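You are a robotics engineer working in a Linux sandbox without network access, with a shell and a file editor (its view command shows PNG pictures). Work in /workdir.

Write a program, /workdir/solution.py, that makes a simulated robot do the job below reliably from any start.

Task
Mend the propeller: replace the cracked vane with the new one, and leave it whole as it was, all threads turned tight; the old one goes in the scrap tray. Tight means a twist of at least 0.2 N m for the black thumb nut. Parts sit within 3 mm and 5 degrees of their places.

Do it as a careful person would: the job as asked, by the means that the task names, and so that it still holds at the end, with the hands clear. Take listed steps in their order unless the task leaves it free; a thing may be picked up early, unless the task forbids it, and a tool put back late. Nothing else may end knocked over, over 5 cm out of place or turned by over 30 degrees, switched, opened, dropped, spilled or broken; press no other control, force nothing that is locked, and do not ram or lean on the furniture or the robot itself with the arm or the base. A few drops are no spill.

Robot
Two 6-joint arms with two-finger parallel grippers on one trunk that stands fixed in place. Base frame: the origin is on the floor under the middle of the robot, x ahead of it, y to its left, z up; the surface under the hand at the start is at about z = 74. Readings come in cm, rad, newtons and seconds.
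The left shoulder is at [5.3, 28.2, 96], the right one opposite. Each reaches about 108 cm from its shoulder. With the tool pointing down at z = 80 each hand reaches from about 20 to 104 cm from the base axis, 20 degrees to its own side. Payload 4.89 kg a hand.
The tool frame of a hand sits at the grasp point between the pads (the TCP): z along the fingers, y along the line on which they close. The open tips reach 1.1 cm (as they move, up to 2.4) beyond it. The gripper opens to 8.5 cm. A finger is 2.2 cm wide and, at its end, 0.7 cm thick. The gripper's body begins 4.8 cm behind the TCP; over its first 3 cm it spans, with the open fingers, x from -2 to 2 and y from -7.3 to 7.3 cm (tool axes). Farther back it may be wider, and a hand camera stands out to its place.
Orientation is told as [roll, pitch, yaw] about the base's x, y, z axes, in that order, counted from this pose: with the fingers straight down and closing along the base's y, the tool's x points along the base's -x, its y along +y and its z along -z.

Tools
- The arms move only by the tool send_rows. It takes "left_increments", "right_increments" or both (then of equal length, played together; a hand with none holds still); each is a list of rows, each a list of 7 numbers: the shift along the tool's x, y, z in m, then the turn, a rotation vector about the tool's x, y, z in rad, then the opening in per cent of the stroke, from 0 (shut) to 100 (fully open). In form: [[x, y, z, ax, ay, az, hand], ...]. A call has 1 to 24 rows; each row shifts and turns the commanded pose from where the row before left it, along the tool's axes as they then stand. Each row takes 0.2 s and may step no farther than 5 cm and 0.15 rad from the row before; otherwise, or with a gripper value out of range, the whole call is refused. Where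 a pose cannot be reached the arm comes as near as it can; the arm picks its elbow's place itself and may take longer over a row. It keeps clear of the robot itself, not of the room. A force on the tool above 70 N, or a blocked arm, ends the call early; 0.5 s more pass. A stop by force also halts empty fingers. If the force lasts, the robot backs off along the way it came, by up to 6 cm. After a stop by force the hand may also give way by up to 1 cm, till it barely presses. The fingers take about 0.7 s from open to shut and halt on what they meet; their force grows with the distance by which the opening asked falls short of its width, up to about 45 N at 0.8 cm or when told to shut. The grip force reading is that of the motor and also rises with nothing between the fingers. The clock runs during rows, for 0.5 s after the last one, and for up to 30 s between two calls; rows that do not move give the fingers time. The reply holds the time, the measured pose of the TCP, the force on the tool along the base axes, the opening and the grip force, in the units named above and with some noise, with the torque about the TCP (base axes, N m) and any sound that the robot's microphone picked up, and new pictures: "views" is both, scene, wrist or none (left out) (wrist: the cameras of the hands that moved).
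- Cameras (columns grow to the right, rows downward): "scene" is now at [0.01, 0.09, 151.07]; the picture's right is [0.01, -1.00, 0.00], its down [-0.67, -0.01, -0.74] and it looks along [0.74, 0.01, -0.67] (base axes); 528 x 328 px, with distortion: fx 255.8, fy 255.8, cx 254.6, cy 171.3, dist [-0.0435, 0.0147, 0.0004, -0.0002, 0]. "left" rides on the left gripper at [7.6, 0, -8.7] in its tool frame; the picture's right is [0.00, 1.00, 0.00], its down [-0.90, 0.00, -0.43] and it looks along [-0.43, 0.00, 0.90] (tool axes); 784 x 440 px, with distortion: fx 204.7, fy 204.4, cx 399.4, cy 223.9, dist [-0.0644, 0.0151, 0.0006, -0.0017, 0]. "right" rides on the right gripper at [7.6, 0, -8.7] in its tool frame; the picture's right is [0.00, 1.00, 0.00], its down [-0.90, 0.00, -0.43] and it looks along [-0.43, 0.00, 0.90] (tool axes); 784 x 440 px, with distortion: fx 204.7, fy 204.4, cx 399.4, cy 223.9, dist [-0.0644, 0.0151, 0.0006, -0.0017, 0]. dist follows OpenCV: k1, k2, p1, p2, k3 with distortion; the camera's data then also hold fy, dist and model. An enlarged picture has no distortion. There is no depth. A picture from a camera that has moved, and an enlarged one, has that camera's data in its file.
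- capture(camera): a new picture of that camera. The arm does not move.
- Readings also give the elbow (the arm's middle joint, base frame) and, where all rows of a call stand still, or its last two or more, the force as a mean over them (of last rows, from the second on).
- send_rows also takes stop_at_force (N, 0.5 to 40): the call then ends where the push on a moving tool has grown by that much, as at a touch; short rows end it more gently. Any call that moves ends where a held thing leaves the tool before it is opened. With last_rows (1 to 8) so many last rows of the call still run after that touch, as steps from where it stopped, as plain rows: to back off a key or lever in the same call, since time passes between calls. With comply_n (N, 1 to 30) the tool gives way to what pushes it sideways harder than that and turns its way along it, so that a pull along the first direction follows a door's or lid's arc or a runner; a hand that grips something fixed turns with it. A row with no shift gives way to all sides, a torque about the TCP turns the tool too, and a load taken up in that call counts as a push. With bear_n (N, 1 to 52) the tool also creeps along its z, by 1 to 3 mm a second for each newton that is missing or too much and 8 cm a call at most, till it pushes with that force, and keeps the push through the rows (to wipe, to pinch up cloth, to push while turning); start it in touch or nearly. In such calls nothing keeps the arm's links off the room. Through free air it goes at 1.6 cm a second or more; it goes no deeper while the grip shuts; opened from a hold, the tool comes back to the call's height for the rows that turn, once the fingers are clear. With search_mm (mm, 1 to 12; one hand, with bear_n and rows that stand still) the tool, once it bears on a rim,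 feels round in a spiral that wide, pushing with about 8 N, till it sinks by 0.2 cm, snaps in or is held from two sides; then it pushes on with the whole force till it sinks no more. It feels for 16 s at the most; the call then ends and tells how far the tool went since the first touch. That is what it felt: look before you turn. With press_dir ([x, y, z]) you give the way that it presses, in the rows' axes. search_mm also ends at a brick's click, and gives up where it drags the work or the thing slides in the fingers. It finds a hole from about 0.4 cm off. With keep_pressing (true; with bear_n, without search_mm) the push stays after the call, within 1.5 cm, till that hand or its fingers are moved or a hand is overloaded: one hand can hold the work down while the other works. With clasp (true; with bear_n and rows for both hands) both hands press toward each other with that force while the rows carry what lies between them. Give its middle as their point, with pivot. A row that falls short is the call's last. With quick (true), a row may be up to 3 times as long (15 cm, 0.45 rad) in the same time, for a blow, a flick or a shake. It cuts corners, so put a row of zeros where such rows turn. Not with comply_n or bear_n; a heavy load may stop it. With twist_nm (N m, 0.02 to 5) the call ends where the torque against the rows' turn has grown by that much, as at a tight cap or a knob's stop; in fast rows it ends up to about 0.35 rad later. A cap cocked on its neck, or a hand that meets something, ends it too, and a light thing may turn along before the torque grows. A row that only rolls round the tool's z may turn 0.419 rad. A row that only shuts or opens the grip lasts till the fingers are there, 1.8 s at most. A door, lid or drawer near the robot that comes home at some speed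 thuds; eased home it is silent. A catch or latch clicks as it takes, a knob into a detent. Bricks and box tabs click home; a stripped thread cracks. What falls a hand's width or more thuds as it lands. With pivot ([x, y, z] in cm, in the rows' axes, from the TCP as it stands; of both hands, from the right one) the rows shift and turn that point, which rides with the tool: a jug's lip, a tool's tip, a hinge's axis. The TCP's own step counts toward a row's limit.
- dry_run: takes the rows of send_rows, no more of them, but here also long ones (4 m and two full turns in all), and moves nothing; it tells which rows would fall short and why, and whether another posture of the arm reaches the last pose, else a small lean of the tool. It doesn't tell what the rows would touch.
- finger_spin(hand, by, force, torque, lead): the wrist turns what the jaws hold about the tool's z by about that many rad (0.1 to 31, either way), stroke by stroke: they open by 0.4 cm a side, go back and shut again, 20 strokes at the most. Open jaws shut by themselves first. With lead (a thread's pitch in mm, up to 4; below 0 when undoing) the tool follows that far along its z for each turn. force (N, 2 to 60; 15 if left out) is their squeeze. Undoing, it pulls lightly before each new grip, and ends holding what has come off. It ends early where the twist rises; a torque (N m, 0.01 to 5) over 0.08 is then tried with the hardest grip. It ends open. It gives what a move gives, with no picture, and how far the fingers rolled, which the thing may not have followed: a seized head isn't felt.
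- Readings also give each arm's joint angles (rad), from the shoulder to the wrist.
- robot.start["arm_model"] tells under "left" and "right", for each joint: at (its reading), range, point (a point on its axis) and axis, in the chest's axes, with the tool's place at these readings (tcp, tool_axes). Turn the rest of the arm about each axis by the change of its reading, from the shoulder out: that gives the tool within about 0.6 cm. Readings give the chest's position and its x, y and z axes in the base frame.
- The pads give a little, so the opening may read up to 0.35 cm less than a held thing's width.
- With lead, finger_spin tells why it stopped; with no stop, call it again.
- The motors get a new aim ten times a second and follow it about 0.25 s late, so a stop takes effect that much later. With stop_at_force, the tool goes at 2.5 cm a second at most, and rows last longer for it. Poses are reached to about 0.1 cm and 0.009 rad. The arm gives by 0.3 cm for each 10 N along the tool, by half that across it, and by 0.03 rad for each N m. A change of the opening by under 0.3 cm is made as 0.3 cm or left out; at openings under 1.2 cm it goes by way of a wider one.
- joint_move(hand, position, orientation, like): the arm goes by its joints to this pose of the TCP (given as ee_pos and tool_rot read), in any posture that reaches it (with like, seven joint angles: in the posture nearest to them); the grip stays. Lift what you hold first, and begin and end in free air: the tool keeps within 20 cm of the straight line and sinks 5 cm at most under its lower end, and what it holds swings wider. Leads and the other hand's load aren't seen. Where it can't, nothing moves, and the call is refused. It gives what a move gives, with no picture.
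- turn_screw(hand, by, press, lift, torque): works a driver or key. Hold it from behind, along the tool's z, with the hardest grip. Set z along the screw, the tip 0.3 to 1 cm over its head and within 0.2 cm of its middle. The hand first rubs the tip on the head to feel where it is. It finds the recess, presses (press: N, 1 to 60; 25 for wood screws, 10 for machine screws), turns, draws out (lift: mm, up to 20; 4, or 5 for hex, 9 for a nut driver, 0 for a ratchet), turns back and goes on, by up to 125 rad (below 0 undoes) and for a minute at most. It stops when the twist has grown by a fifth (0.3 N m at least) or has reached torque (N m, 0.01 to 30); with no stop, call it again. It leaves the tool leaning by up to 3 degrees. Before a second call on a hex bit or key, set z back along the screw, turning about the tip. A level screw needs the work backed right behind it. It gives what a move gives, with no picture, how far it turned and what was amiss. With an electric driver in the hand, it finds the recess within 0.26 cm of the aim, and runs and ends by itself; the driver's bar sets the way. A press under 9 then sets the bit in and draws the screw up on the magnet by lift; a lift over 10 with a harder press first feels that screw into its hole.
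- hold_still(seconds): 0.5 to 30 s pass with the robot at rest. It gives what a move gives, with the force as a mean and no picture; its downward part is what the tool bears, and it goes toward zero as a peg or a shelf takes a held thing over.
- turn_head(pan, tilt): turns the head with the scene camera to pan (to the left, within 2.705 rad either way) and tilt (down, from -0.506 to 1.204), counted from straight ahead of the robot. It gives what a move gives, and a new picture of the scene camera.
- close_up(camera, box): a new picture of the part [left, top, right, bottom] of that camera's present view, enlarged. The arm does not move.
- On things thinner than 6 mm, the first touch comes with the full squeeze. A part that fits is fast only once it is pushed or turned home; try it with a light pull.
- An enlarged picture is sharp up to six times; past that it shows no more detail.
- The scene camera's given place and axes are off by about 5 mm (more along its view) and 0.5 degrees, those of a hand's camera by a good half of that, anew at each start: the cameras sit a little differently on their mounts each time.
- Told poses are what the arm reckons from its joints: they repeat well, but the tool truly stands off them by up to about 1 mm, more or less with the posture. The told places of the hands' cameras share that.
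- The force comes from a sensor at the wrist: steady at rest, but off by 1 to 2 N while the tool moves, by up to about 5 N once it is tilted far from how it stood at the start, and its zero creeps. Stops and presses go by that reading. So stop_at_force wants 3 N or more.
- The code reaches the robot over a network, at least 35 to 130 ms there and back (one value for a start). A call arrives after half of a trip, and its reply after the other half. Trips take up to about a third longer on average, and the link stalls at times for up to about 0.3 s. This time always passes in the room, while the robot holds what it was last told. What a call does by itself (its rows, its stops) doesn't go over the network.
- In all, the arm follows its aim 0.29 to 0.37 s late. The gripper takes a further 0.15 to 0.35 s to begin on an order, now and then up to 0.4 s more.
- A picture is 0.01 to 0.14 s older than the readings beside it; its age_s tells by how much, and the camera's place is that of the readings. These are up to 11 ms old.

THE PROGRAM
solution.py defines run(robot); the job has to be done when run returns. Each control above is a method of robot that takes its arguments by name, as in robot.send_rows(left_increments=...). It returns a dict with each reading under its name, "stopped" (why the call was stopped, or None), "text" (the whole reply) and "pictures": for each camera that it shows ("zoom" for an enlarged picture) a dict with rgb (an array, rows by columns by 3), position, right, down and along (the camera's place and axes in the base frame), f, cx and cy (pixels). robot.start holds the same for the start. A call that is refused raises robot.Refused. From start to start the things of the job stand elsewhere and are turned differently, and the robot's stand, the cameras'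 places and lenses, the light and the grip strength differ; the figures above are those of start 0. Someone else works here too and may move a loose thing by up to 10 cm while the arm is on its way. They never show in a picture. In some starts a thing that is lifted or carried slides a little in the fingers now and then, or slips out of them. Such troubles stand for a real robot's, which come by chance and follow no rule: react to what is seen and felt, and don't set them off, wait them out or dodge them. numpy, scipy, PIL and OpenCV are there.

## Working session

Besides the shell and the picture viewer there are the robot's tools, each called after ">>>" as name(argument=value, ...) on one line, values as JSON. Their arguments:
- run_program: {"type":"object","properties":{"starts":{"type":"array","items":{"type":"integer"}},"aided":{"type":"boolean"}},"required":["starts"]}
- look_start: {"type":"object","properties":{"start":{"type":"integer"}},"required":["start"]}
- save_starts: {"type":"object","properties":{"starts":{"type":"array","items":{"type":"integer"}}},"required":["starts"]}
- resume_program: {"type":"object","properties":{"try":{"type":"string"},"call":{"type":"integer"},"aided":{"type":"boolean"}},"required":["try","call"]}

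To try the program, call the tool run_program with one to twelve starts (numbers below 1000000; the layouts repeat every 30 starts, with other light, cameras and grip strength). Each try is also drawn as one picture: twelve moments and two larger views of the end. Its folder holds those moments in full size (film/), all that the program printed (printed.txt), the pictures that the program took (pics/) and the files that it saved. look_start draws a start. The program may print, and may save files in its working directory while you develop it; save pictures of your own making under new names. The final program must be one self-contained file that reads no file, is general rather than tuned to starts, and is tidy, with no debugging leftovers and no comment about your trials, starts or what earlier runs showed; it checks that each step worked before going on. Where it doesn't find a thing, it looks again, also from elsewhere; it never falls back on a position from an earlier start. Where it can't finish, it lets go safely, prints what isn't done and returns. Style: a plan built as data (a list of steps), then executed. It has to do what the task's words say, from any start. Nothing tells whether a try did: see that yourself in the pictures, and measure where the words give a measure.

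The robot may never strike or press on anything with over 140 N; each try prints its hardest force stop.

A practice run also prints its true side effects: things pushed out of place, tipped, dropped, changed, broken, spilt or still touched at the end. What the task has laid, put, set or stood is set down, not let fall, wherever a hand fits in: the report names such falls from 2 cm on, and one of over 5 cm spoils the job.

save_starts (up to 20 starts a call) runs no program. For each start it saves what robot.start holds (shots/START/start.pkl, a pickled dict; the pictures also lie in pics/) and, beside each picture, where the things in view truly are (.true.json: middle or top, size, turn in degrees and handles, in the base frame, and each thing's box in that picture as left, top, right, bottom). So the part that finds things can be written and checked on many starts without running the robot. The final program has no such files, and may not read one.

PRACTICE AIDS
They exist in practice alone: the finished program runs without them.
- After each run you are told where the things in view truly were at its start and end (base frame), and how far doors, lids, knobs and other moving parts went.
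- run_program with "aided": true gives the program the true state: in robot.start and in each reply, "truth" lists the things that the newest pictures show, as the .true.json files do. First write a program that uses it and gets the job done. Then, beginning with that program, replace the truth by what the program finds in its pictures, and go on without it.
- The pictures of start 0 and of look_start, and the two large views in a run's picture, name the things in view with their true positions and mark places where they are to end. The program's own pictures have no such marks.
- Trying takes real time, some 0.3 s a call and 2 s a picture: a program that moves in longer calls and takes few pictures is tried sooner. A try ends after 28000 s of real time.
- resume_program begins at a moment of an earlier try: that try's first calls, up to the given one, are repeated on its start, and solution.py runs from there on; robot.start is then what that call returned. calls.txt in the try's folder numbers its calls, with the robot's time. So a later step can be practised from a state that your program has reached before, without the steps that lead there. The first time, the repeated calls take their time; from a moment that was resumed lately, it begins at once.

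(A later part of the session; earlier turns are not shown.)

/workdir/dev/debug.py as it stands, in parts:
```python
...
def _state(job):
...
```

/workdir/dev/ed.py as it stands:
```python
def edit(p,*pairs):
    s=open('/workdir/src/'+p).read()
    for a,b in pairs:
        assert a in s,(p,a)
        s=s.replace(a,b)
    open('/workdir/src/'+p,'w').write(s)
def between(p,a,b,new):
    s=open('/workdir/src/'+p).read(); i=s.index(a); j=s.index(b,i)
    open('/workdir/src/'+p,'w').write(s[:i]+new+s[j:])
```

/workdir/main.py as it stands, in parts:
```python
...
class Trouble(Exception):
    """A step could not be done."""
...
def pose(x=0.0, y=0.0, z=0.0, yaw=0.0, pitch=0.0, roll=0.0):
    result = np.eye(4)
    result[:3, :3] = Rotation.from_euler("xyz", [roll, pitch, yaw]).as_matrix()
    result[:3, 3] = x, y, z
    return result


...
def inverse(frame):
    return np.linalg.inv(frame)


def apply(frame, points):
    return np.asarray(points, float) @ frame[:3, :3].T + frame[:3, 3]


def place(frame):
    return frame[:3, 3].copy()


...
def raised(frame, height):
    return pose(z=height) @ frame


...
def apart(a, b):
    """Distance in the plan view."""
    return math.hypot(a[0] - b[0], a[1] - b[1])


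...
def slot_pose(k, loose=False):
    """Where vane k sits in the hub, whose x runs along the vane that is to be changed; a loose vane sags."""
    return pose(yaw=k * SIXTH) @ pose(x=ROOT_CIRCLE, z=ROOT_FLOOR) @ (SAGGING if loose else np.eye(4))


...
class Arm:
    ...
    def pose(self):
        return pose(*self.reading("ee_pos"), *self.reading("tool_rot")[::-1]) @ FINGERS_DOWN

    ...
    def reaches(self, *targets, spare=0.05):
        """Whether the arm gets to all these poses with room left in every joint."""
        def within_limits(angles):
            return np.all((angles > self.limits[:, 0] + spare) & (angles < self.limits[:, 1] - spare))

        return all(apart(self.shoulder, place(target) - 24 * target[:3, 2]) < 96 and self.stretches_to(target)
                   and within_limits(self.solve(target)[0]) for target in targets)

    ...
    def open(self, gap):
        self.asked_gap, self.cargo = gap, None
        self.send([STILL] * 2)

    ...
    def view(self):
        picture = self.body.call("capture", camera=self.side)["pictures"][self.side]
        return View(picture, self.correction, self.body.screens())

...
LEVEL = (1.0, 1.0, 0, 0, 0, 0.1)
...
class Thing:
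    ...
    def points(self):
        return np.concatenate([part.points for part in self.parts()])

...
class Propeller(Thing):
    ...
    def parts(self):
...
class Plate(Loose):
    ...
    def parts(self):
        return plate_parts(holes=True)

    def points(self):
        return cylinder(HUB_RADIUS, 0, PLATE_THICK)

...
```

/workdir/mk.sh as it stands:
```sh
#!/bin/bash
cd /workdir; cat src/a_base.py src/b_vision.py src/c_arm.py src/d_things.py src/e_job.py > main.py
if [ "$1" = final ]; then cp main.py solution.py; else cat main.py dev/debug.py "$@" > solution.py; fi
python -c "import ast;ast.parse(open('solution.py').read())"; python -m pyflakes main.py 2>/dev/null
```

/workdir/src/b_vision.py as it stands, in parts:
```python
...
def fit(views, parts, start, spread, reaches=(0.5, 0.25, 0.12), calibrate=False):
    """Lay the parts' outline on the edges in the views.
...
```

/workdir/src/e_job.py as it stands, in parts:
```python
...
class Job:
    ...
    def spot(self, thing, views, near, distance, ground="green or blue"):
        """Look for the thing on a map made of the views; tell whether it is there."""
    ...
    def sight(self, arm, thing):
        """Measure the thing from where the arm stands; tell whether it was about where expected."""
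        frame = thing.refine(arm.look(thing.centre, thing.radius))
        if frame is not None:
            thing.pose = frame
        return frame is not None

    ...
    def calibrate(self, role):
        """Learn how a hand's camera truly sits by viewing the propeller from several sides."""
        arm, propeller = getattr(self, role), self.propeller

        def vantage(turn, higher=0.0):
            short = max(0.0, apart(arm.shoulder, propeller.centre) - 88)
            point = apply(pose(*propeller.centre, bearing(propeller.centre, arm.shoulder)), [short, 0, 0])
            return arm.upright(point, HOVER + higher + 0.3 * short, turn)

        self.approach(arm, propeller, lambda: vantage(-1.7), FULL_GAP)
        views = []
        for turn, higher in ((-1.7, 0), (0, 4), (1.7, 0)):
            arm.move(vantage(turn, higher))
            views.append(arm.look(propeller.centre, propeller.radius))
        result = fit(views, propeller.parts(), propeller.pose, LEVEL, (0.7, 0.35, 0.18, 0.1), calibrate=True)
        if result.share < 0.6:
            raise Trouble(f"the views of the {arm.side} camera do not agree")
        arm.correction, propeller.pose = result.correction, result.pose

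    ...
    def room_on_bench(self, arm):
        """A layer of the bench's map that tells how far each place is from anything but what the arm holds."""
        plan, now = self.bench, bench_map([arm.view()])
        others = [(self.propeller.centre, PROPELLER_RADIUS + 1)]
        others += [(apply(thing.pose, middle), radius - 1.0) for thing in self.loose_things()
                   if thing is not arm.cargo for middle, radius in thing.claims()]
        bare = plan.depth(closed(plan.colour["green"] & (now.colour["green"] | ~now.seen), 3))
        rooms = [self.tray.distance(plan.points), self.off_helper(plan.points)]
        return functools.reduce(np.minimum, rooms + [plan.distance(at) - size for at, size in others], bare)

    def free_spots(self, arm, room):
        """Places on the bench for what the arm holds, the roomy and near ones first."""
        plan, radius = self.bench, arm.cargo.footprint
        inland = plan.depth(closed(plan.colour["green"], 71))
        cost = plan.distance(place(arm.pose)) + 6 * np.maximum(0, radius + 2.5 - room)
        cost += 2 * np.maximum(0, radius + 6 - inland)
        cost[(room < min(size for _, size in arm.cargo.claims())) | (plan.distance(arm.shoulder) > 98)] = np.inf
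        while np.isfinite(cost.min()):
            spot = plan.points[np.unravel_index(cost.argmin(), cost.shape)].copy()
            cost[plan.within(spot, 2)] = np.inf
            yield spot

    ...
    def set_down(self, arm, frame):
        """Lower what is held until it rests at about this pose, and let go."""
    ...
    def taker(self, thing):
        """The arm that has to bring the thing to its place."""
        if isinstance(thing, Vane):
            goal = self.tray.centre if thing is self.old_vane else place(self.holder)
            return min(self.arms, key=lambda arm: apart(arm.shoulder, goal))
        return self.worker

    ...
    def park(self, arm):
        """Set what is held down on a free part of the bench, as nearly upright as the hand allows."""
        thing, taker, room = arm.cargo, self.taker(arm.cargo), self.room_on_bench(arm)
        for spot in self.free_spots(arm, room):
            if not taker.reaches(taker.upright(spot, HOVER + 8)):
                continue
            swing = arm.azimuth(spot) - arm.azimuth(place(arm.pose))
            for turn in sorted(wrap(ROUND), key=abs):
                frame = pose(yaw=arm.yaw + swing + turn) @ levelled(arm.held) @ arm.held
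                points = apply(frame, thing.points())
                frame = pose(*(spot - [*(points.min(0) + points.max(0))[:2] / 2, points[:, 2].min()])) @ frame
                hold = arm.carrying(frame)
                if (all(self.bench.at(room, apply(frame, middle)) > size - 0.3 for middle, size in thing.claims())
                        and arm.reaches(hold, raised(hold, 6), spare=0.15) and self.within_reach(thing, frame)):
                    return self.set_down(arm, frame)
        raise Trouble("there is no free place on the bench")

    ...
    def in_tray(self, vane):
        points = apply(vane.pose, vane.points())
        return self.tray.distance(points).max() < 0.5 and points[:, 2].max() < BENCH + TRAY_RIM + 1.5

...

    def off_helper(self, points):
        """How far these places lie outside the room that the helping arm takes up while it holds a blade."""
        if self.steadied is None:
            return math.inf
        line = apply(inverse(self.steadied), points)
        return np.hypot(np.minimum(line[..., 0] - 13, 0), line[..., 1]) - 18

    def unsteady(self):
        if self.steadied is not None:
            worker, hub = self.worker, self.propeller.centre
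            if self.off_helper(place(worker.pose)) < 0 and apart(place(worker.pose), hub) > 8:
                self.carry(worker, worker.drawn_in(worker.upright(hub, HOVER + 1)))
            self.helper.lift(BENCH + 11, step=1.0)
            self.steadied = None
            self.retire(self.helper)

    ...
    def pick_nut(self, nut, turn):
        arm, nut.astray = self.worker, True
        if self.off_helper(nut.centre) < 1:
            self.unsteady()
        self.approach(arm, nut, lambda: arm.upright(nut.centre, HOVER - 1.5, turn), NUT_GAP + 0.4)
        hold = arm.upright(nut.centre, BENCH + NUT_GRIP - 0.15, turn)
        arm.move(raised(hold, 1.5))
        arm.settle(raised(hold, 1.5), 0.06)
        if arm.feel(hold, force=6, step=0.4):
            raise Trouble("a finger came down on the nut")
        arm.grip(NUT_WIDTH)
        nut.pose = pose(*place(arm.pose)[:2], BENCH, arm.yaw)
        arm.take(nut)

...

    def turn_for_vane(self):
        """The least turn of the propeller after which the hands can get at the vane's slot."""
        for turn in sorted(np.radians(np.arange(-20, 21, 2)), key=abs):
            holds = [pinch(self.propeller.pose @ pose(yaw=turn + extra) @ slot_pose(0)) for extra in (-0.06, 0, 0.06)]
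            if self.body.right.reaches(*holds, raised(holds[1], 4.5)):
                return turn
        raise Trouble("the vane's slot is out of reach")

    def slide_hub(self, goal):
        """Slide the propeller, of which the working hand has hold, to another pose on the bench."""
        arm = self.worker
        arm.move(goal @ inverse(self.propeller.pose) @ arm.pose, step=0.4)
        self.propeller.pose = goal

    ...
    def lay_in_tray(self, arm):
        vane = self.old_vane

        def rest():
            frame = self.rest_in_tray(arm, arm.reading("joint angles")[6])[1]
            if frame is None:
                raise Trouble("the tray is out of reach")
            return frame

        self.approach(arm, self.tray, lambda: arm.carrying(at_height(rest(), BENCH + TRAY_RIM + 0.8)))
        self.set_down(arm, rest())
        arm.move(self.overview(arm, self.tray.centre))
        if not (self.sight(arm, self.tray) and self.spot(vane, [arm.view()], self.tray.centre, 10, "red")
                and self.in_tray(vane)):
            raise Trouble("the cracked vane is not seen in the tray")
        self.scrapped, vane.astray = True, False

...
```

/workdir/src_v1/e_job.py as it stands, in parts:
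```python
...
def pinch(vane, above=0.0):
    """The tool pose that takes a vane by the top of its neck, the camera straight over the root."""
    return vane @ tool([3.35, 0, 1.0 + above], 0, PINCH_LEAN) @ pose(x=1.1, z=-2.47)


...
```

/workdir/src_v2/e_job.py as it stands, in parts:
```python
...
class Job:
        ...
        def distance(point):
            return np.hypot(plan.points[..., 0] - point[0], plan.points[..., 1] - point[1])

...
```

```bash
cd /workdir && cat > /tmp/e.py <<'EOF'
exec(open('dev/ed.py').read())
edit('e_job.py',
("""        result = fit(views, propeller.parts(), propeller.pose, LEVEL, (0.7, 0.35, 0.18, 0.1), calibrate=True)
""","""        reaches = (1.8, 1.2, 0.7, 0.35, 0.18, 0.1)
        result = fit(views, propeller.parts(), propeller.pose, LEVEL, reaches, calibrate=True)
"""),
("""        rooms = [self.tray.distance(plan.points), self.off_helper(plan.points)]
        return functools.reduce(np.minimum, rooms + [plan.distance(at) - size for at, size in others], bare)
""","""        return np.min([bare, self.tray.distance(plan.points)] + [plan.distance(at) - size for at, size in others], 0)
"""),
("""        cost += 2 * np.maximum(0, radius + 6 - inland)
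""","""        cost += 2 * np.maximum(0, radius + 6 - inland) + 15 * self.near_helper(plan.points)
"""),
("""                    return self.set_down(arm, frame)
""","""                    if self.near_helper(spot):
                        self.unsteady()
                    return self.set_down(arm, frame)
"""),
("""            if self.off_helper(place(worker.pose)) < 0 and apart(place(worker.pose), hub) > 8:
""","""            if self.near_helper(place(worker.pose)) and apart(place(worker.pose), hub) > 8:
"""),
("""        if self.off_helper(nut.centre) < 1:
""","""        if self.near_helper(nut.centre):
"""),
("""        if not (self.sight(arm, self.tray) and self.spot(vane, [arm.view()], self.tray.centre, 10, "red")
                and self.in_tray(vane)):
""","""        self.sight(arm, self.tray)
        if not (self.spot(vane, [arm.view()], self.tray.centre, 10, "red") and self.in_tray(vane)):
"""))
between('e_job.py','    def off_helper(self, points):','    def unsteady(self):','''    def near_helper(self, points):
        """Whether the working hand would, at these places, meet or cross the arm that holds a blade."""
        if self.steadied is None:
            return False
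        line = apply(inverse(self.steadied), points)
        across = (points[..., 1] - self.steadied[1, 3]) * np.sign(self.helper.shoulder[1])
        return (np.hypot(np.minimum(line[..., 0] - 13, 0), line[..., 1]) < 21) | (across > 0)

''')
between('e_job.py','    def turn_for_vane(self):','    def slide_hub(self, goal):','''    def turn_for_vane(self):
        """The least turn of the propeller that lets the hands at the slot, the one by the tray too if it can be."""
        for arms in ((self.body.right, self.taker(self.old_vane)), (self.body.right,)):
            for turn in sorted(np.radians(np.arange(-20, 21, 2)), key=abs):
                holds = [pinch(self.propeller.pose @ pose(yaw=turn + play) @ slot_pose(0)) for play in (-0.06, 0, 0.06)]
                if all(arm.reaches(*holds, raised(holds[1], 4.5)) for arm in arms):
                    return turn
        raise Trouble("the vane's slot is out of reach")

''')
EOF
python /tmp/e.py; grep -n "off_helper\|def near_helper" -A1 src/e_job.py; cat > dev/x_short.py <<'EOF'
_c3=carry_out
def carry_out(job,step):
    if step.title=='take off nut 1':
        _pk.dump(_state(job)|dict(start=None),open('state05.pkl','wb')); raise SystemExit
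    return _c3(job,step)
EOF
./mk.sh dev/x_short.py; python dev/t14.py | cut -c1-44 | tr '\n' '|' 
```

```text
520:    def near_helper(self, points):
521-        """Whether the working hand would, at these places, meet or cross the arm that holds a blade."""
 0 r [84. -6.]  176 turn   0 [84. 40.] r    | 1 r [ 83. -11.]  -89 turn   0 [80. 27.] r  | 2 l [84. 13.] -174 turn   0 [84. 40.] r    | 3 r [82. -2.] -150 turn   6 [85. 32.] r    | 4 r [80. -4.] -112 turn -10 [80. 26.] r    | 5 r [ 86. -12.]  179 turn  -2 [81. 20.] r  | 6 r [ 78. -15.] -136 turn  -8 [88. 24.] r  | 7 r [83. -5.] -175 turn   0 [84. 34.] r    | 8 r [ 88. -28.]  -94 turn   0 [88. 18.] r  | 9 r [77.  0.] -144 turn   0 [80. 31.] r    |10 r [84. -6.] -153 turn   4 [83. 25.] r    |11 l [78.  6.] -107 turn   0 [84. 34.] r    |12 l [84.  5.] -119 turn   0 [83. 39.] r    |13 r [ 89. -18.] -148 turn   0 [85. 18.] r  |14 l [80. 13.] -108 turn   0 [76. 39.] r    |15 r [78. -6.] -174 turn  -6 [78. 28.] r    |16 ?|17 r [80. -9.] -146 turn   0 [87. 33.] r    |18 l [81.  1.] -123 turn   0 [82. 31.] r    |19 l [77.  7.]  152 turn   0 [75. 35.] r    |20 l [80.  1.]  171 turn   8 [77. 33.] r    |21 r [ 89. -20.] -162 turn   2 [93. 14.] r  |22 l [82.  2.] -176 turn   0 [91. 35.] r    |23 ?|24 r [ 81. -14.]  165 turn   0 [76. 16.] r  |25 ?|26 r [82. -5.] -174 turn -10 [81. 25.] r    |27 l [84.  6.] -120 turn   0 [76. 36.] r    |28 ?|29 r [ 84. -23.] -147 turn   0 [76.  9.] r  |
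```

>>> run_program(starts=[30,31,32,33,34,35,36,37,38,39,40,45], aided=true)

```text
start 30: the program ran to its end; ended at 72 s after 43 calls; force stops 0; side effects: none; picture: runs/029_start30/film.png
truly, at the start (base frame, cm): propeller hub middle [85.8, -5.6, 76.3], turned -124.0 degrees; vane middle [80.8, -12.9, 75.5], turned -124.0 degrees; vane middle [89.6, -13.5, 75.5], turned -64.0 degrees; vane middle [94.5, -6.2, 75.5], turned -4.0 degrees; vane middle [90.7, 1.7, 75.5], turned 56.0 degrees; vane middle [81.9, 2.3, 75.5], turned 116.0 degrees; vane middle [81.3, -35.5, 75.4], turned 0.0 degrees; clamp plate middle [85.8, -5.6, 77.2], turned -124.0 degrees; black thumb nut middle [85.5, -9.4, 78.0], turned -124.0 degrees; black thumb nut middle [89.2, -3.9, 78.0], turned -124.0 degrees; black thumb nut middle [82.6, -3.4, 78.0], turned -124.0 degrees; cracked vane middle [77.0, -4.9, 75.5], turned 176.0 degrees; scrap tray top [84.4, 40.5, 74.4], turned -113.0 degrees; scrap tray middle [84.4, 40.5, 75.7], turned -113.0 degrees
truly, at the end (base frame, cm): propeller hub middle [84.3, -6.1, 76.3], turned -123.0 degrees; vane middle [79.5, -13.5, 75.5], turned -123.0 degrees; vane middle [88.3, -14.0, 75.5], turned -63.0 degrees; vane middle [93.1, -6.6, 75.5], turned -3.0 degrees; vane middle [89.1, 1.2, 75.5], turned 57.0 degrees; vane middle [80.3, 1.7, 75.5], turned 117.0 degrees; vane middle [81.3, -35.5, 75.4], turned 0.0 degrees; clamp plate middle [84.3, -6.1, 77.2], turned -123.0 degrees; black thumb nut middle [84.1, -9.9, 78.0], turned -123.0 degrees; black thumb nut middle [87.7, -4.4, 78.0], turned -123.0 degrees; black thumb nut middle [81.1, -4.1, 78.0], turned -124.0 degrees; cracked vane middle [75.5, -5.7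, 75.5], turned 177.0 degrees; scrap tray top [84.4, 40.5, 74.4], turned -113.0 degrees; scrap tray middle [84.4, 40.5, 75.7], turned -113.0 degrees; propeller leaflet middle [120.8, 8.8, 87.3], turned -105.0 degrees

start 31: the program ran to its end; ended at 55 s after 33 calls; force stops 0; side effects: none; picture: runs/029_start31/film.png
truly, at the start (base frame, cm): propeller hub middle [83.2, -10.7, 76.3], turned -29.0 degrees; vane middle [90.9, -15.0, 75.5], turned -29.0 degrees; vane middle [90.8, -6.2, 75.5], turned 31.0 degrees; vane middle [83.1, -1.9, 75.5], turned 91.0 degrees; vane middle [75.5, -6.4, 75.5], turned 151.0 degrees; vane middle [75.6, -15.2, 75.5], turned -149.0 degrees; vane middle [86.3, -45.5, 75.4], turned 0.0 degrees; clamp plate middle [83.2, -10.8, 77.2], turned -29.0 degrees; black thumb nut middle [87.0, -10.7, 78.0], turned -29.0 degrees; black thumb nut middle [81.3, -7.5, 78.0], turned -29.0 degrees; black thumb nut middle [81.4, -14.1, 78.0], turned -29.0 degrees; cracked vane middle [83.3, -19.5, 75.5], turned -89.0 degrees; scrap tray top [80.1, 26.8, 74.4], turned -61.0 degrees; scrap tray middle [80.1, 26.8, 75.7], turned -61.0 degrees
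truly, at the end (base frame, cm): propeller hub middle [83.2, -10.7, 76.3], turned -29.0 degrees; vane middle [90.9, -15.0, 75.5], turned -29.0 degrees; vane middle [90.8, -6.2, 75.5], turned 31.0 degrees; vane middle [83.1, -1.9, 75.5], turned 91.0 degrees; vane middle [75.5, -6.4, 75.5], turned 151.0 degrees; vane middle [75.6, -15.2, 75.5], turned -149.0 degrees; vane middle [86.3, -45.5, 75.4], turned 0.0 degrees; clamp plate middle [83.2, -10.8, 77.2], turned -29.0 degrees; black thumb nut middle [87.0, -10.7, 78.0], turned -29.0 degrees; black thumb nut middle [81.3, -7.5, 78.0], turned -29.0 degrees; black thumb nut middle [81.4, -14.1, 78.0], turned -29.0 degrees; cracked vane middle [83.3, -19.5, 75.5], turned -89.0 degrees; scrap tray top [80.1, 26.8, 74.4], turned -61.0 degrees; propeller leaflet middle [111.9, -14.8, 87.3], turned -98.0 degrees; scrap tray middle [80.1, 26.8, 75.7], turned -61.0 degrees

start 32: the program ran to its end; ended at 57 s after 33 calls; force stops 0; side effects: none; picture: runs/029_start32/film.png
truly, at the start (base frame, cm): propeller hub middle [84.2, 13.2, 76.3], turned -114.0 degrees; vane middle [80.6, 5.2, 75.5], turned -114.0 degrees; vane middle [89.3, 6.1, 75.5], turned -54.0 degrees; vane middle [92.9, 14.1, 75.5], turned 6.0 degrees; vane middle [87.8, 21.2, 75.5], turned 66.0 degrees; vane middle [79.0, 20.3, 75.5], turned 126.0 degrees; vane middle [81.3, -35.5, 75.4], turned 0.0 degrees; clamp plate middle [84.1, 13.2, 77.2], turned -114.0 degrees; black thumb nut middle [84.5, 9.4, 78.0], turned -114.0 degrees; black thumb nut middle [87.2, 15.4, 78.0], turned -114.0 degrees; black thumb nut middle [80.7, 14.8, 78.0], turned -114.0 degrees; cracked vane middle [75.4, 12.3, 75.5], turned -174.0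 degrees; scrap tray top [83.6, 39.8, 74.4], turned -105.0 degrees; scrap tray middle [83.6, 39.8, 75.7], turned -105.0 degrees
truly, at the end (base frame, cm): propeller hub middle [84.2, 13.2, 76.3], turned -114.0 degrees; vane middle [80.6, 5.2, 75.5], turned -114.0 degrees; vane middle [89.3, 6.1, 75.5], turned -54.0 degrees; vane middle [92.9, 14.1, 75.5], turned 6.0 degrees; vane middle [87.8, 21.2, 75.5], turned 66.0 degrees; vane middle [79.0, 20.3, 75.5], turned 126.0 degrees; vane middle [81.3, -35.5, 75.4], turned 0.0 degrees; clamp plate middle [84.1, 13.2, 77.2], turned -114.0 degrees; black thumb nut middle [84.5, 9.4, 78.0], turned -114.0 degrees; black thumb nut middle [87.2, 15.4, 78.0], turned -114.0 degrees; black thumb nut middle [80.7, 14.8, 78.0], turned -114.0 degrees; cracked vane middle [75.4, 12.3, 75.5], turned -174.0 degrees; scrap tray top [83.6, 39.8, 74.4], turned -105.0 degrees; scrap tray middle [83.6, 39.8, 75.7], turned -105.0 degrees; propeller leaflet middle [115.5, -5.2, 87.3], turned -101.0 degrees

start 33: the program ran to its end; ended at 58 s after 33 calls; force stops 0; side effects: none; picture: runs/029_start33/film.png
truly, at the start (base frame, cm): propeller hub middle [81.6, -2.0, 76.3], turned -96.0 degrees; vane middle [80.8, -10.8, 75.5], turned -96.0 degrees; vane middle [88.8, -7.2, 75.5], turned -36.0 degrees; vane middle [89.7, 1.6, 75.5], turned 24.0 degrees; vane middle [82.5, 6.7, 75.5], turned 84.0 degrees; vane middle [74.5, 3.1, 75.5], turned 144.0 degrees; vane middle [81.3, -30.5, 75.4], turned 0.0 degrees; clamp plate middle [81.6, -2.0, 77.2], turned -96.0 degrees; black thumb nut middle [83.2, -5.5, 78.0], turned -96.0 degrees; black thumb nut middle [83.9, 1.0, 78.0], turned -96.0 degrees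; black thumb nut middle [77.9, -1.7, 78.0], turned -96.0 degrees; cracked vane middle [73.6, -5.7, 75.5], turned -156.0 degrees; scrap tray top [85.0, 32.5, 74.4], turned -119.0 degrees; scrap tray middle [85.0, 32.5, 75.7], turned -119.0 degrees
truly, at the end (base frame, cm): propeller hub middle [81.6, -2.0, 76.3], turned -96.0 degrees; vane middle [80.8, -10.8, 75.5], turned -96.0 degrees; vane middle [88.8, -7.2, 75.5], turned -36.0 degrees; vane middle [89.7, 1.6, 75.5], turned 24.0 degrees; vane middle [82.5, 6.7, 75.5], turned 84.0 degrees; vane middle [74.5, 3.1, 75.5], turned 144.0 degrees; vane middle [81.3, -30.5, 75.4], turned 0.0 degrees; clamp plate middle [81.6, -2.0, 77.2], turned -96.0 degrees; black thumb nut middle [83.2, -5.5, 78.0], turned -96.0 degrees; black thumb nut middle [83.9, 1.0, 78.0], turned -96.0 degrees; black thumb nut middle [77.9, -1.7, 78.0], turned -96.0 degrees; cracked vane middle [73.6, -5.7, 75.5], turned -156.0 degrees; scrap tray top [85.0, 32.5, 74.4], turned -119.0 degrees; scrap tray middle [85.0, 32.5, 75.7], turned -119.0 degrees; propeller leaflet middle [118.8, 15.3, 87.3], turned -93.0 degrees

start 34: the program ran to its end; ended at 53 s after 33 calls; force stops 0; side effects: none; picture: runs/029_start34/film.png
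truly, at the start (base frame, cm): propeller hub middle [79.8, -3.5, 76.3], turned -42.0 degrees; vane middle [86.4, -9.4, 75.5], turned -42.0 degrees; vane middle [88.2, -0.8, 75.5], turned 18.0 degrees; vane middle [81.6, 5.1, 75.5], turned 78.0 degrees; vane middle [73.3, 2.4, 75.5], turned 138.0 degrees; vane middle [71.5, -6.2, 75.5], turned -162.0 degrees; vane middle [81.3, -35.5, 75.4], turned 0.0 degrees; clamp plate middle [79.8, -3.5, 77.2], turned -42.0 degrees; black thumb nut middle [83.5, -4.3, 78.0], turned -42.0 degrees; black thumb nut middle [78.6, 0.1, 78.0], turned -42.0 degrees; black thumb nut middle [77.3, -6.3, 78.0], turned -42.0 degrees; cracked vane middle [78.0, -12.1, 75.5], turned -102.0 degrees; scrap tray top [80.1, 26.3, 74.4], turned -55.0 degrees; scrap tray middle [80.1, 26.3, 75.7], turned -55.0 degrees
truly, at the end (base frame, cm): propeller hub middle [79.8, -3.5, 76.3], turned -42.0 degrees; vane middle [86.4, -9.4, 75.5], turned -42.0 degrees; vane middle [88.2, -0.8, 75.5], turned 18.0 degrees; vane middle [81.6, 5.1, 75.5], turned 78.0 degrees; vane middle [73.3, 2.4, 75.5], turned 138.0 degrees; vane middle [71.5, -6.2, 75.5], turned -162.0 degrees; vane middle [81.3, -35.5, 75.4], turned 0.0 degrees; clamp plate middle [79.8, -3.5, 77.2], turned -42.0 degrees; black thumb nut middle [83.5, -4.3, 78.0], turned -42.0 degrees; black thumb nut middle [78.6, 0.1, 78.0], turned -42.0 degrees; black thumb nut middle [77.3, -6.3, 78.0], turned -42.0 degrees; cracked vane middle [78.0, -12.1, 75.5], turned -102.0 degrees; scrap tray top [80.1, 26.3, 74.4], turned -55.0 degrees; propeller leaflet middle [111.4, -2.9, 87.3], turned -96.0 degrees; scrap tray middle [80.1, 26.3, 75.7], turned -55.0 degrees

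start 35: the program ran to its end; ended at 53 s after 33 calls; force stops 0; side effects: none; picture: runs/029_start35/film.png
truly, at the start (base frame, cm): propeller hub middle [85.5, -12.2, 76.3], turned -119.0 degrees; vane middle [81.1, -19.9, 75.5], turned -119.0 degrees; vane middle [89.9, -19.8, 75.5], turned -60.0 degrees; vane middle [94.3, -12.1, 75.5], turned 1.0 degrees; vane middle [89.8, -4.6, 75.5], turned 61.0 degrees; vane middle [81.0, -4.6, 75.5], turned 121.0 degrees; vane middle [86.3, -45.5, 75.4], turned 0.0 degrees; clamp plate middle [85.4, -12.2, 77.2], turned -119.0 degrees; black thumb nut middle [85.5, -16.0, 78.0], turned -119.0 degrees; black thumb nut middle [88.7, -10.3, 78.0], turned -119.0 degrees; black thumb nut middle [82.2, -10.4, 78.0], turned -119.0 degrees; cracked vane middle [76.7, -12.3, 75.5], turned -179.0 degrees; scrap tray top [81.3, 20.4, 74.4], turned -83.0 degrees; scrap tray middle [81.3, 20.4, 75.7], turned -83.0 degrees
truly, at the end (base frame, cm): propeller hub middle [85.5, -12.2, 76.3], turned -119.0 degrees; vane middle [81.1, -19.9, 75.5], turned -119.0 degrees; vane middle [89.9, -19.8, 75.5], turned -60.0 degrees; vane middle [94.3, -12.1, 75.5], turned 1.0 degrees; vane middle [89.8, -4.6, 75.5], turned 61.0 degrees; vane middle [81.0, -4.6, 75.5], turned 121.0 degrees; vane middle [86.3, -45.5, 75.4], turned 0.0 degrees; clamp plate middle [85.4, -12.2, 77.2], turned -119.0 degrees; black thumb nut middle [85.5, -16.0, 78.0], turned -119.0 degrees; black thumb nut middle [88.7, -10.3, 78.0], turned -119.0 degrees; black thumb nut middle [82.2, -10.4, 78.0], turned -119.0 degrees; cracked vane middle [76.7, -12.3, 75.5], turned -179.0 degrees; scrap tray top [81.3, 20.4, 74.4], turned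 -83.0 degrees; propeller leaflet middle [117.2, -19.4, 87.3], turned -80.0 degrees; scrap tray middle [81.3, 20.4, 75.7], turned -83.0 degrees

start 36: the program ran to its end; ended at 55 s after 33 calls; force stops 0; side effects: none; picture: runs/029_start36/film.png
truly, at the start (base frame, cm): propeller hub middle [78.0, -14.6, 76.3], turned -68.0 degrees; vane middle [81.3, -22.8, 75.5], turned -68.0 degrees; vane middle [86.7, -15.9, 75.5], turned -8.0 degrees; vane middle [83.5, -7.7, 75.5], turned 52.0 degrees; vane middle [74.8, -6.4, 75.5], turned 112.0 degrees; vane middle [69.3, -13.4, 75.5], turned 172.0 degrees; vane middle [81.3, -50.5, 75.4], turned 0.0 degrees; clamp plate middle [78.0, -14.6, 77.2], turned -68.0 degrees; black thumb nut middle [81.0, -17.0, 78.0], turned -68.0 degrees; black thumb nut middle [78.6, -10.9, 78.0], turned -68.0 degrees; black thumb nut middle [74.5, -16.0, 78.0], turned -68.0 degrees; cracked vane middle [72.6, -21.5, 75.5], turned -128.0 degrees; scrap tray top [88.2, 24.1, 74.4], turned -81.0 degrees; scrap tray middle [88.2, 24.1, 75.7], turned -81.0 degrees
truly, at the end (base frame, cm): propeller hub middle [78.0, -14.6, 76.3], turned -68.0 degrees; vane middle [81.3, -22.8, 75.5], turned -68.0 degrees; vane middle [86.7, -15.9, 75.5], turned -8.0 degrees; vane middle [83.5, -7.7, 75.5], turned 52.0 degrees; vane middle [74.8, -6.4, 75.5], turned 112.0 degrees; vane middle [69.3, -13.4, 75.5], turned 172.0 degrees; vane middle [81.3, -50.5, 75.4], turned 0.0 degrees; clamp plate middle [78.0, -14.6, 77.2], turned -68.0 degrees; black thumb nut middle [81.0, -17.0, 78.0], turned -68.0 degrees; black thumb nut middle [78.6, -10.9, 78.0], turned -68.0 degrees; black thumb nut middle [74.5, -16.0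, 78.0], turned -68.0 degrees; cracked vane middle [72.6, -21.5, 75.5], turned -128.0 degrees; scrap tray top [88.2, 24.1, 74.4], turned -81.0 degrees; propeller leaflet middle [115.4, -17.4, 87.3], turned -88.0 degrees; scrap tray middle [88.2, 24.1, 75.7], turned -81.0 degrees

start 37: the program ran to its end; ended at 53 s after 33 calls; force stops 0; side effects: none; picture: runs/029_start37/film.png
truly, at the start (base frame, cm): propeller hub middle [83.3, -5.4, 76.3], turned -115.0 degrees; vane middle [79.6, -13.4, 75.5], turned -115.0 degrees; vane middle [88.3, -12.6, 75.5], turned -55.0 degrees; vane middle [92.1, -4.7, 75.5], turned 5.0 degrees; vane middle [87.1, 2.6, 75.5], turned 65.0 degrees; vane middle [78.3, 1.8, 75.5], turned 125.0 degrees; vane middle [81.3, -40.5, 75.4], turned 0.0 degrees; clamp plate middle [83.3, -5.4, 77.2], turned -115.0 degrees; black thumb nut middle [83.6, -9.2, 78.0], turned -115.0 degrees; black thumb nut middle [86.5, -3.2, 78.0], turned -115.0 degrees; black thumb nut middle [79.9, -3.8, 78.0], turned -115.0 degrees; cracked vane middle [74.6, -6.1, 75.5], turned -175.0 degrees; scrap tray top [84.3, 34.1, 74.4], turned -56.0 degrees; scrap tray middle [84.3, 34.1, 75.7], turned -56.0 degrees
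truly, at the end (base frame, cm): propeller hub middle [83.3, -5.4, 76.3], turned -115.0 degrees; vane middle [79.6, -13.4, 75.5], turned -115.0 degrees; vane middle [88.3, -12.6, 75.5], turned -55.0 degrees; vane middle [92.1, -4.7, 75.5], turned 5.0 degrees; vane middle [87.1, 2.6, 75.5], turned 65.0 degrees; vane middle [78.3, 1.8, 75.5], turned 125.0 degrees; vane middle [81.3, -40.5, 75.4], turned 0.0 degrees; clamp plate middle [83.3, -5.4, 77.2], turned -115.0 degrees; black thumb nut middle [83.6, -9.2, 78.0], turned -115.0 degrees; black thumb nut middle [86.5, -3.2, 78.0], turned -115.0 degrees; black thumb nut middle [79.9, -3.8, 78.0], turned -115.0 degrees; cracked vane middle [74.6, -6.1, 75.5], turned -175.0 degrees; scrap tray top [84.3, 34.1, 74.4], turned -56.0 degrees; propeller leaflet middle [113.9, 3.9, 87.3], turned -97.0 degrees; scrap tray middle [84.3, 34.1, 75.7], turned -56.0 degrees

start 38: the program ran to its end; ended at 54 s after 32 calls; force stops 0; side effects: none; picture: runs/029_start38/film.png
truly, at the start (base frame, cm): propeller hub middle [88.5, -28.1, 76.3], turned -34.0 degrees; vane middle [95.8, -32.9, 75.5], turned -33.0 degrees; vane middle [96.3, -24.2, 75.5], turned 26.0 degrees; vane middle [89.0, -19.3, 75.5], turned 87.0 degrees; vane middle [81.1, -23.2, 75.5], turned 146.0 degrees; vane middle [80.6, -32.0, 75.5], turned -154.0 degrees; vane middle [86.3, -50.5, 75.4], turned 0.0 degrees; clamp plate middle [88.5, -28.1, 77.2], turned -34.0 degrees; black thumb nut middle [92.3, -28.3, 78.0], turned -34.0 degrees; black thumb nut middle [86.8, -24.7, 78.0], turned -34.0 degrees; black thumb nut middle [86.4, -31.3, 78.0], turned -34.0 degrees; cracked vane middle [87.9, -36.9, 75.5], turned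 -94.0 degrees; scrap tray top [88.4, 18.4, 74.4], turned -113.0 degrees
truly, at the end (base frame, cm): propeller hub middle [88.5, -28.1, 76.3], turned -34.0 degrees; vane middle [95.8, -32.9, 75.5], turned -33.0 degrees; vane middle [96.3, -24.2, 75.5], turned 26.0 degrees; vane middle [89.0, -19.3, 75.5], turned 87.0 degrees; vane middle [81.1, -23.2, 75.5], turned 146.0 degrees; vane middle [80.6, -32.0, 75.5], turned -154.0 degrees; vane middle [86.3, -50.5, 75.4], turned 0.0 degrees; clamp plate middle [88.5, -28.1, 77.2], turned -34.0 degrees; black thumb nut middle [92.3, -28.3, 78.0], turned -34.0 degrees; black thumb nut middle [86.8, -24.7, 78.0], turned -34.0 degrees; black thumb nut middle [86.4, -31.3, 78.0], turned -34.0 degrees; cracked vane middle [87.9, -36.9, 75.5], turned -94.0 degrees; scrap tray top [88.4, 18.4, 74.4], turned -113.0 degrees; propeller leaflet middle [119.1, -10.8, 87.3], turned -93.0 degrees

start 39: the program ran to its end; ended at 57 s after 33 calls; force stops 0; side effects: none; picture: runs/029_start39/film.png
truly, at the start (base frame, cm): propeller hub middle [77.3, 0.0, 76.3], turned -84.0 degrees; vane middle [78.2, -8.7, 75.5], turned -84.0 degrees; vane middle [85.3, -3.5, 75.5], turned -24.0 degrees; vane middle [84.4, 5.2, 75.5], turned 36.0 degrees; vane middle [76.3, 8.8, 75.5], turned 96.0 degrees; vane middle [69.2, 3.6, 75.5], turned 156.0 degrees; vane middle [81.3, -35.5, 75.4], turned 0.0 degrees; clamp plate middle [77.3, 0.0, 77.2], turned -84.0 degrees; black thumb nut middle [79.5, -3.0, 78.0], turned -84.0 degrees; black thumb nut middle [78.8, 3.5, 78.0], turned -84.0 degrees; black thumb nut middle [73.5, -0.4, 78.0], turned -84.0 degrees; cracked vane middle [70.2, -5.2, 75.5], turned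 -144.0 degrees; scrap tray top [80.3, 31.4, 74.4], turned -101.0 degrees; scrap tray middle [80.3, 31.4, 75.7], turned -101.0 degrees
truly, at the end (base frame, cm): propeller hub middle [77.3, 0.0, 76.3], turned -84.0 degrees; vane middle [78.2, -8.7, 75.5], turned -84.0 degrees; vane middle [85.3, -3.5, 75.5], turned -24.0 degrees; vane middle [84.4, 5.2, 75.5], turned 36.0 degrees; vane middle [76.3, 8.8, 75.5], turned 96.0 degrees; vane middle [69.2, 3.6, 75.5], turned 156.0 degrees; vane middle [81.3, -35.5, 75.4], turned 0.0 degrees; clamp plate middle [77.3, 0.0, 77.2], turned -84.0 degrees; black thumb nut middle [79.5, -3.0, 78.0], turned -84.0 degrees; black thumb nut middle [78.8, 3.5, 78.0], turned -84.0 degrees; black thumb nut middle [73.5, -0.4, 78.0], turned -84.0 degrees; cracked vane middle [70.2, -5.2, 75.5], turned -144.0 degrees; scrap tray top [80.3, 31.4, 74.4], turned -101.0 degrees; scrap tray middle [80.3, 31.4, 75.7], turned -101.0 degrees; propeller leaflet middle [112.8, -0.6, 87.3], turned -83.0 degrees

start 40: the program ran to its end; ended at 53 s after 33 calls; force stops 0; side effects: none; picture: runs/029_start40/film.png
truly, at the start (base frame, cm): propeller hub middle [84.9, -5.8, 76.3], turned -97.0 degrees; vane middle [83.7, -14.6, 75.5], turned -97.0 degrees; vane middle [91.9, -11.2, 75.5], turned -37.0 degrees; vane middle [93.0, -2.5, 75.5], turned 23.0 degrees; vane middle [86.0, 2.9, 75.5], turned 83.0 degrees; vane middle [77.9, -0.5, 75.5], turned 143.0 degrees; vane middle [86.3, -30.5, 75.4], turned 0.0 degrees; clamp plate middle [84.9, -5.8, 77.2], turned -97.0 degrees; black thumb nut middle [86.3, -9.4, 78.0], turned -97.0 degrees; black thumb nut middle [87.2, -2.8, 78.0], turned -97.0 degrees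; black thumb nut middle [81.1, -5.4, 78.0], turned -97.0 degrees; cracked vane middle [76.7, -9.2, 75.5], turned -157.0 degrees; scrap tray top [83.0, 25.4, 74.4], turned -63.0 degrees; scrap tray middle [83.0, 25.4, 75.7], turned -63.0 degrees
truly, at the end (base frame, cm): propeller hub middle [84.9, -5.8, 76.3], turned -97.0 degrees; vane middle [83.7, -14.6, 75.5], turned -97.0 degrees; vane middle [91.9, -11.2, 75.5], turned -37.0 degrees; vane middle [93.0, -2.5, 75.5], turned 23.0 degrees; vane middle [86.0, 2.9, 75.5], turned 83.0 degrees; vane middle [77.9, -0.5, 75.5], turned 143.0 degrees; vane middle [86.3, -30.5, 75.4], turned 0.0 degrees; clamp plate middle [84.9, -5.8, 77.2], turned -97.0 degrees; black thumb nut middle [86.3, -9.4, 78.0], turned -97.0 degrees; black thumb nut middle [87.2, -2.8, 78.0], turned -97.0 degrees; black thumb nut middle [81.1, -5.4, 78.0], turned -97.0 degrees; cracked vane middle [76.7, -9.2, 75.5], turned -157.0 degrees; scrap tray top [83.0, 25.4, 74.4], turned -63.0 degrees; scrap tray middle [83.0, 25.4, 75.7], turned -63.0 degrees; propeller leaflet middle [124.8, 12.4, 87.3], turned -94.0 degrees

start 45: the program ran to its end; ended at 56 s after 34 calls; force stops 0; side effects: none; picture: runs/029_start45/film.png
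truly, at the start (base frame, cm): propeller hub middle [78.1, -5.7, 76.3], turned -108.0 degrees; vane middle [75.3, -14.1, 75.5], turned -108.0 degrees; vane middle [83.9, -12.3, 75.5], turned -48.0 degrees; vane middle [86.7, -3.9, 75.5], turned 12.0 degrees; vane middle [80.8, 2.6, 75.5], turned 72.0 degrees; vane middle [72.2, 0.8, 75.5], turned 132.0 degrees; vane middle [81.3, -30.5, 75.4], turned 0.0 degrees; clamp plate middle [78.1, -5.7, 77.2], turned -108.0 degrees; black thumb nut middle [78.9, -9.4, 78.0], turned -108.0 degrees; black thumb nut middle [80.9, -3.2, 78.0], turned -108.0 degrees; black thumb nut middle [74.5, -4.5, 78.0], turned -108.0 degrees; cracked vane middle [69.5, -7.5, 75.5], turned -168.0 degrees; scrap tray top [77.9, 28.4, 74.4], turned -89.0 degrees; scrap tray middle [77.9, 28.4, 75.7], turned -89.0 degrees
truly, at the end (base frame, cm): propeller hub middle [78.1, -5.7, 76.3], turned -108.0 degrees; vane middle [75.3, -14.1, 75.5], turned -108.0 degrees; vane middle [83.9, -12.3, 75.5], turned -48.0 degrees; vane middle [86.7, -3.9, 75.5], turned 12.0 degrees; vane middle [80.8, 2.6, 75.5], turned 72.0 degrees; vane middle [72.2, 0.8, 75.5], turned 132.0 degrees; vane middle [81.3, -30.5, 75.4], turned 0.0 degrees; clamp plate middle [78.1, -5.7, 77.2], turned -108.0 degrees; black thumb nut middle [78.9, -9.4, 78.0], turned -108.0 degrees; black thumb nut middle [80.9, -3.2, 78.0], turned -108.0 degrees; black thumb nut middle [74.5, -4.5, 78.0], turned -108.0 degrees; cracked vane middle [69.5, -7.5, 75.5], turned -168.0 degrees; scrap tray top [77.9, 28.4, 74.4], turned -89.0 degrees; propeller leaflet middle [109.6, 5.8, 87.3], turned -80.0 degrees; scrap tray middle [77.9, 28.4, 75.7], turned -89.0 degrees
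```

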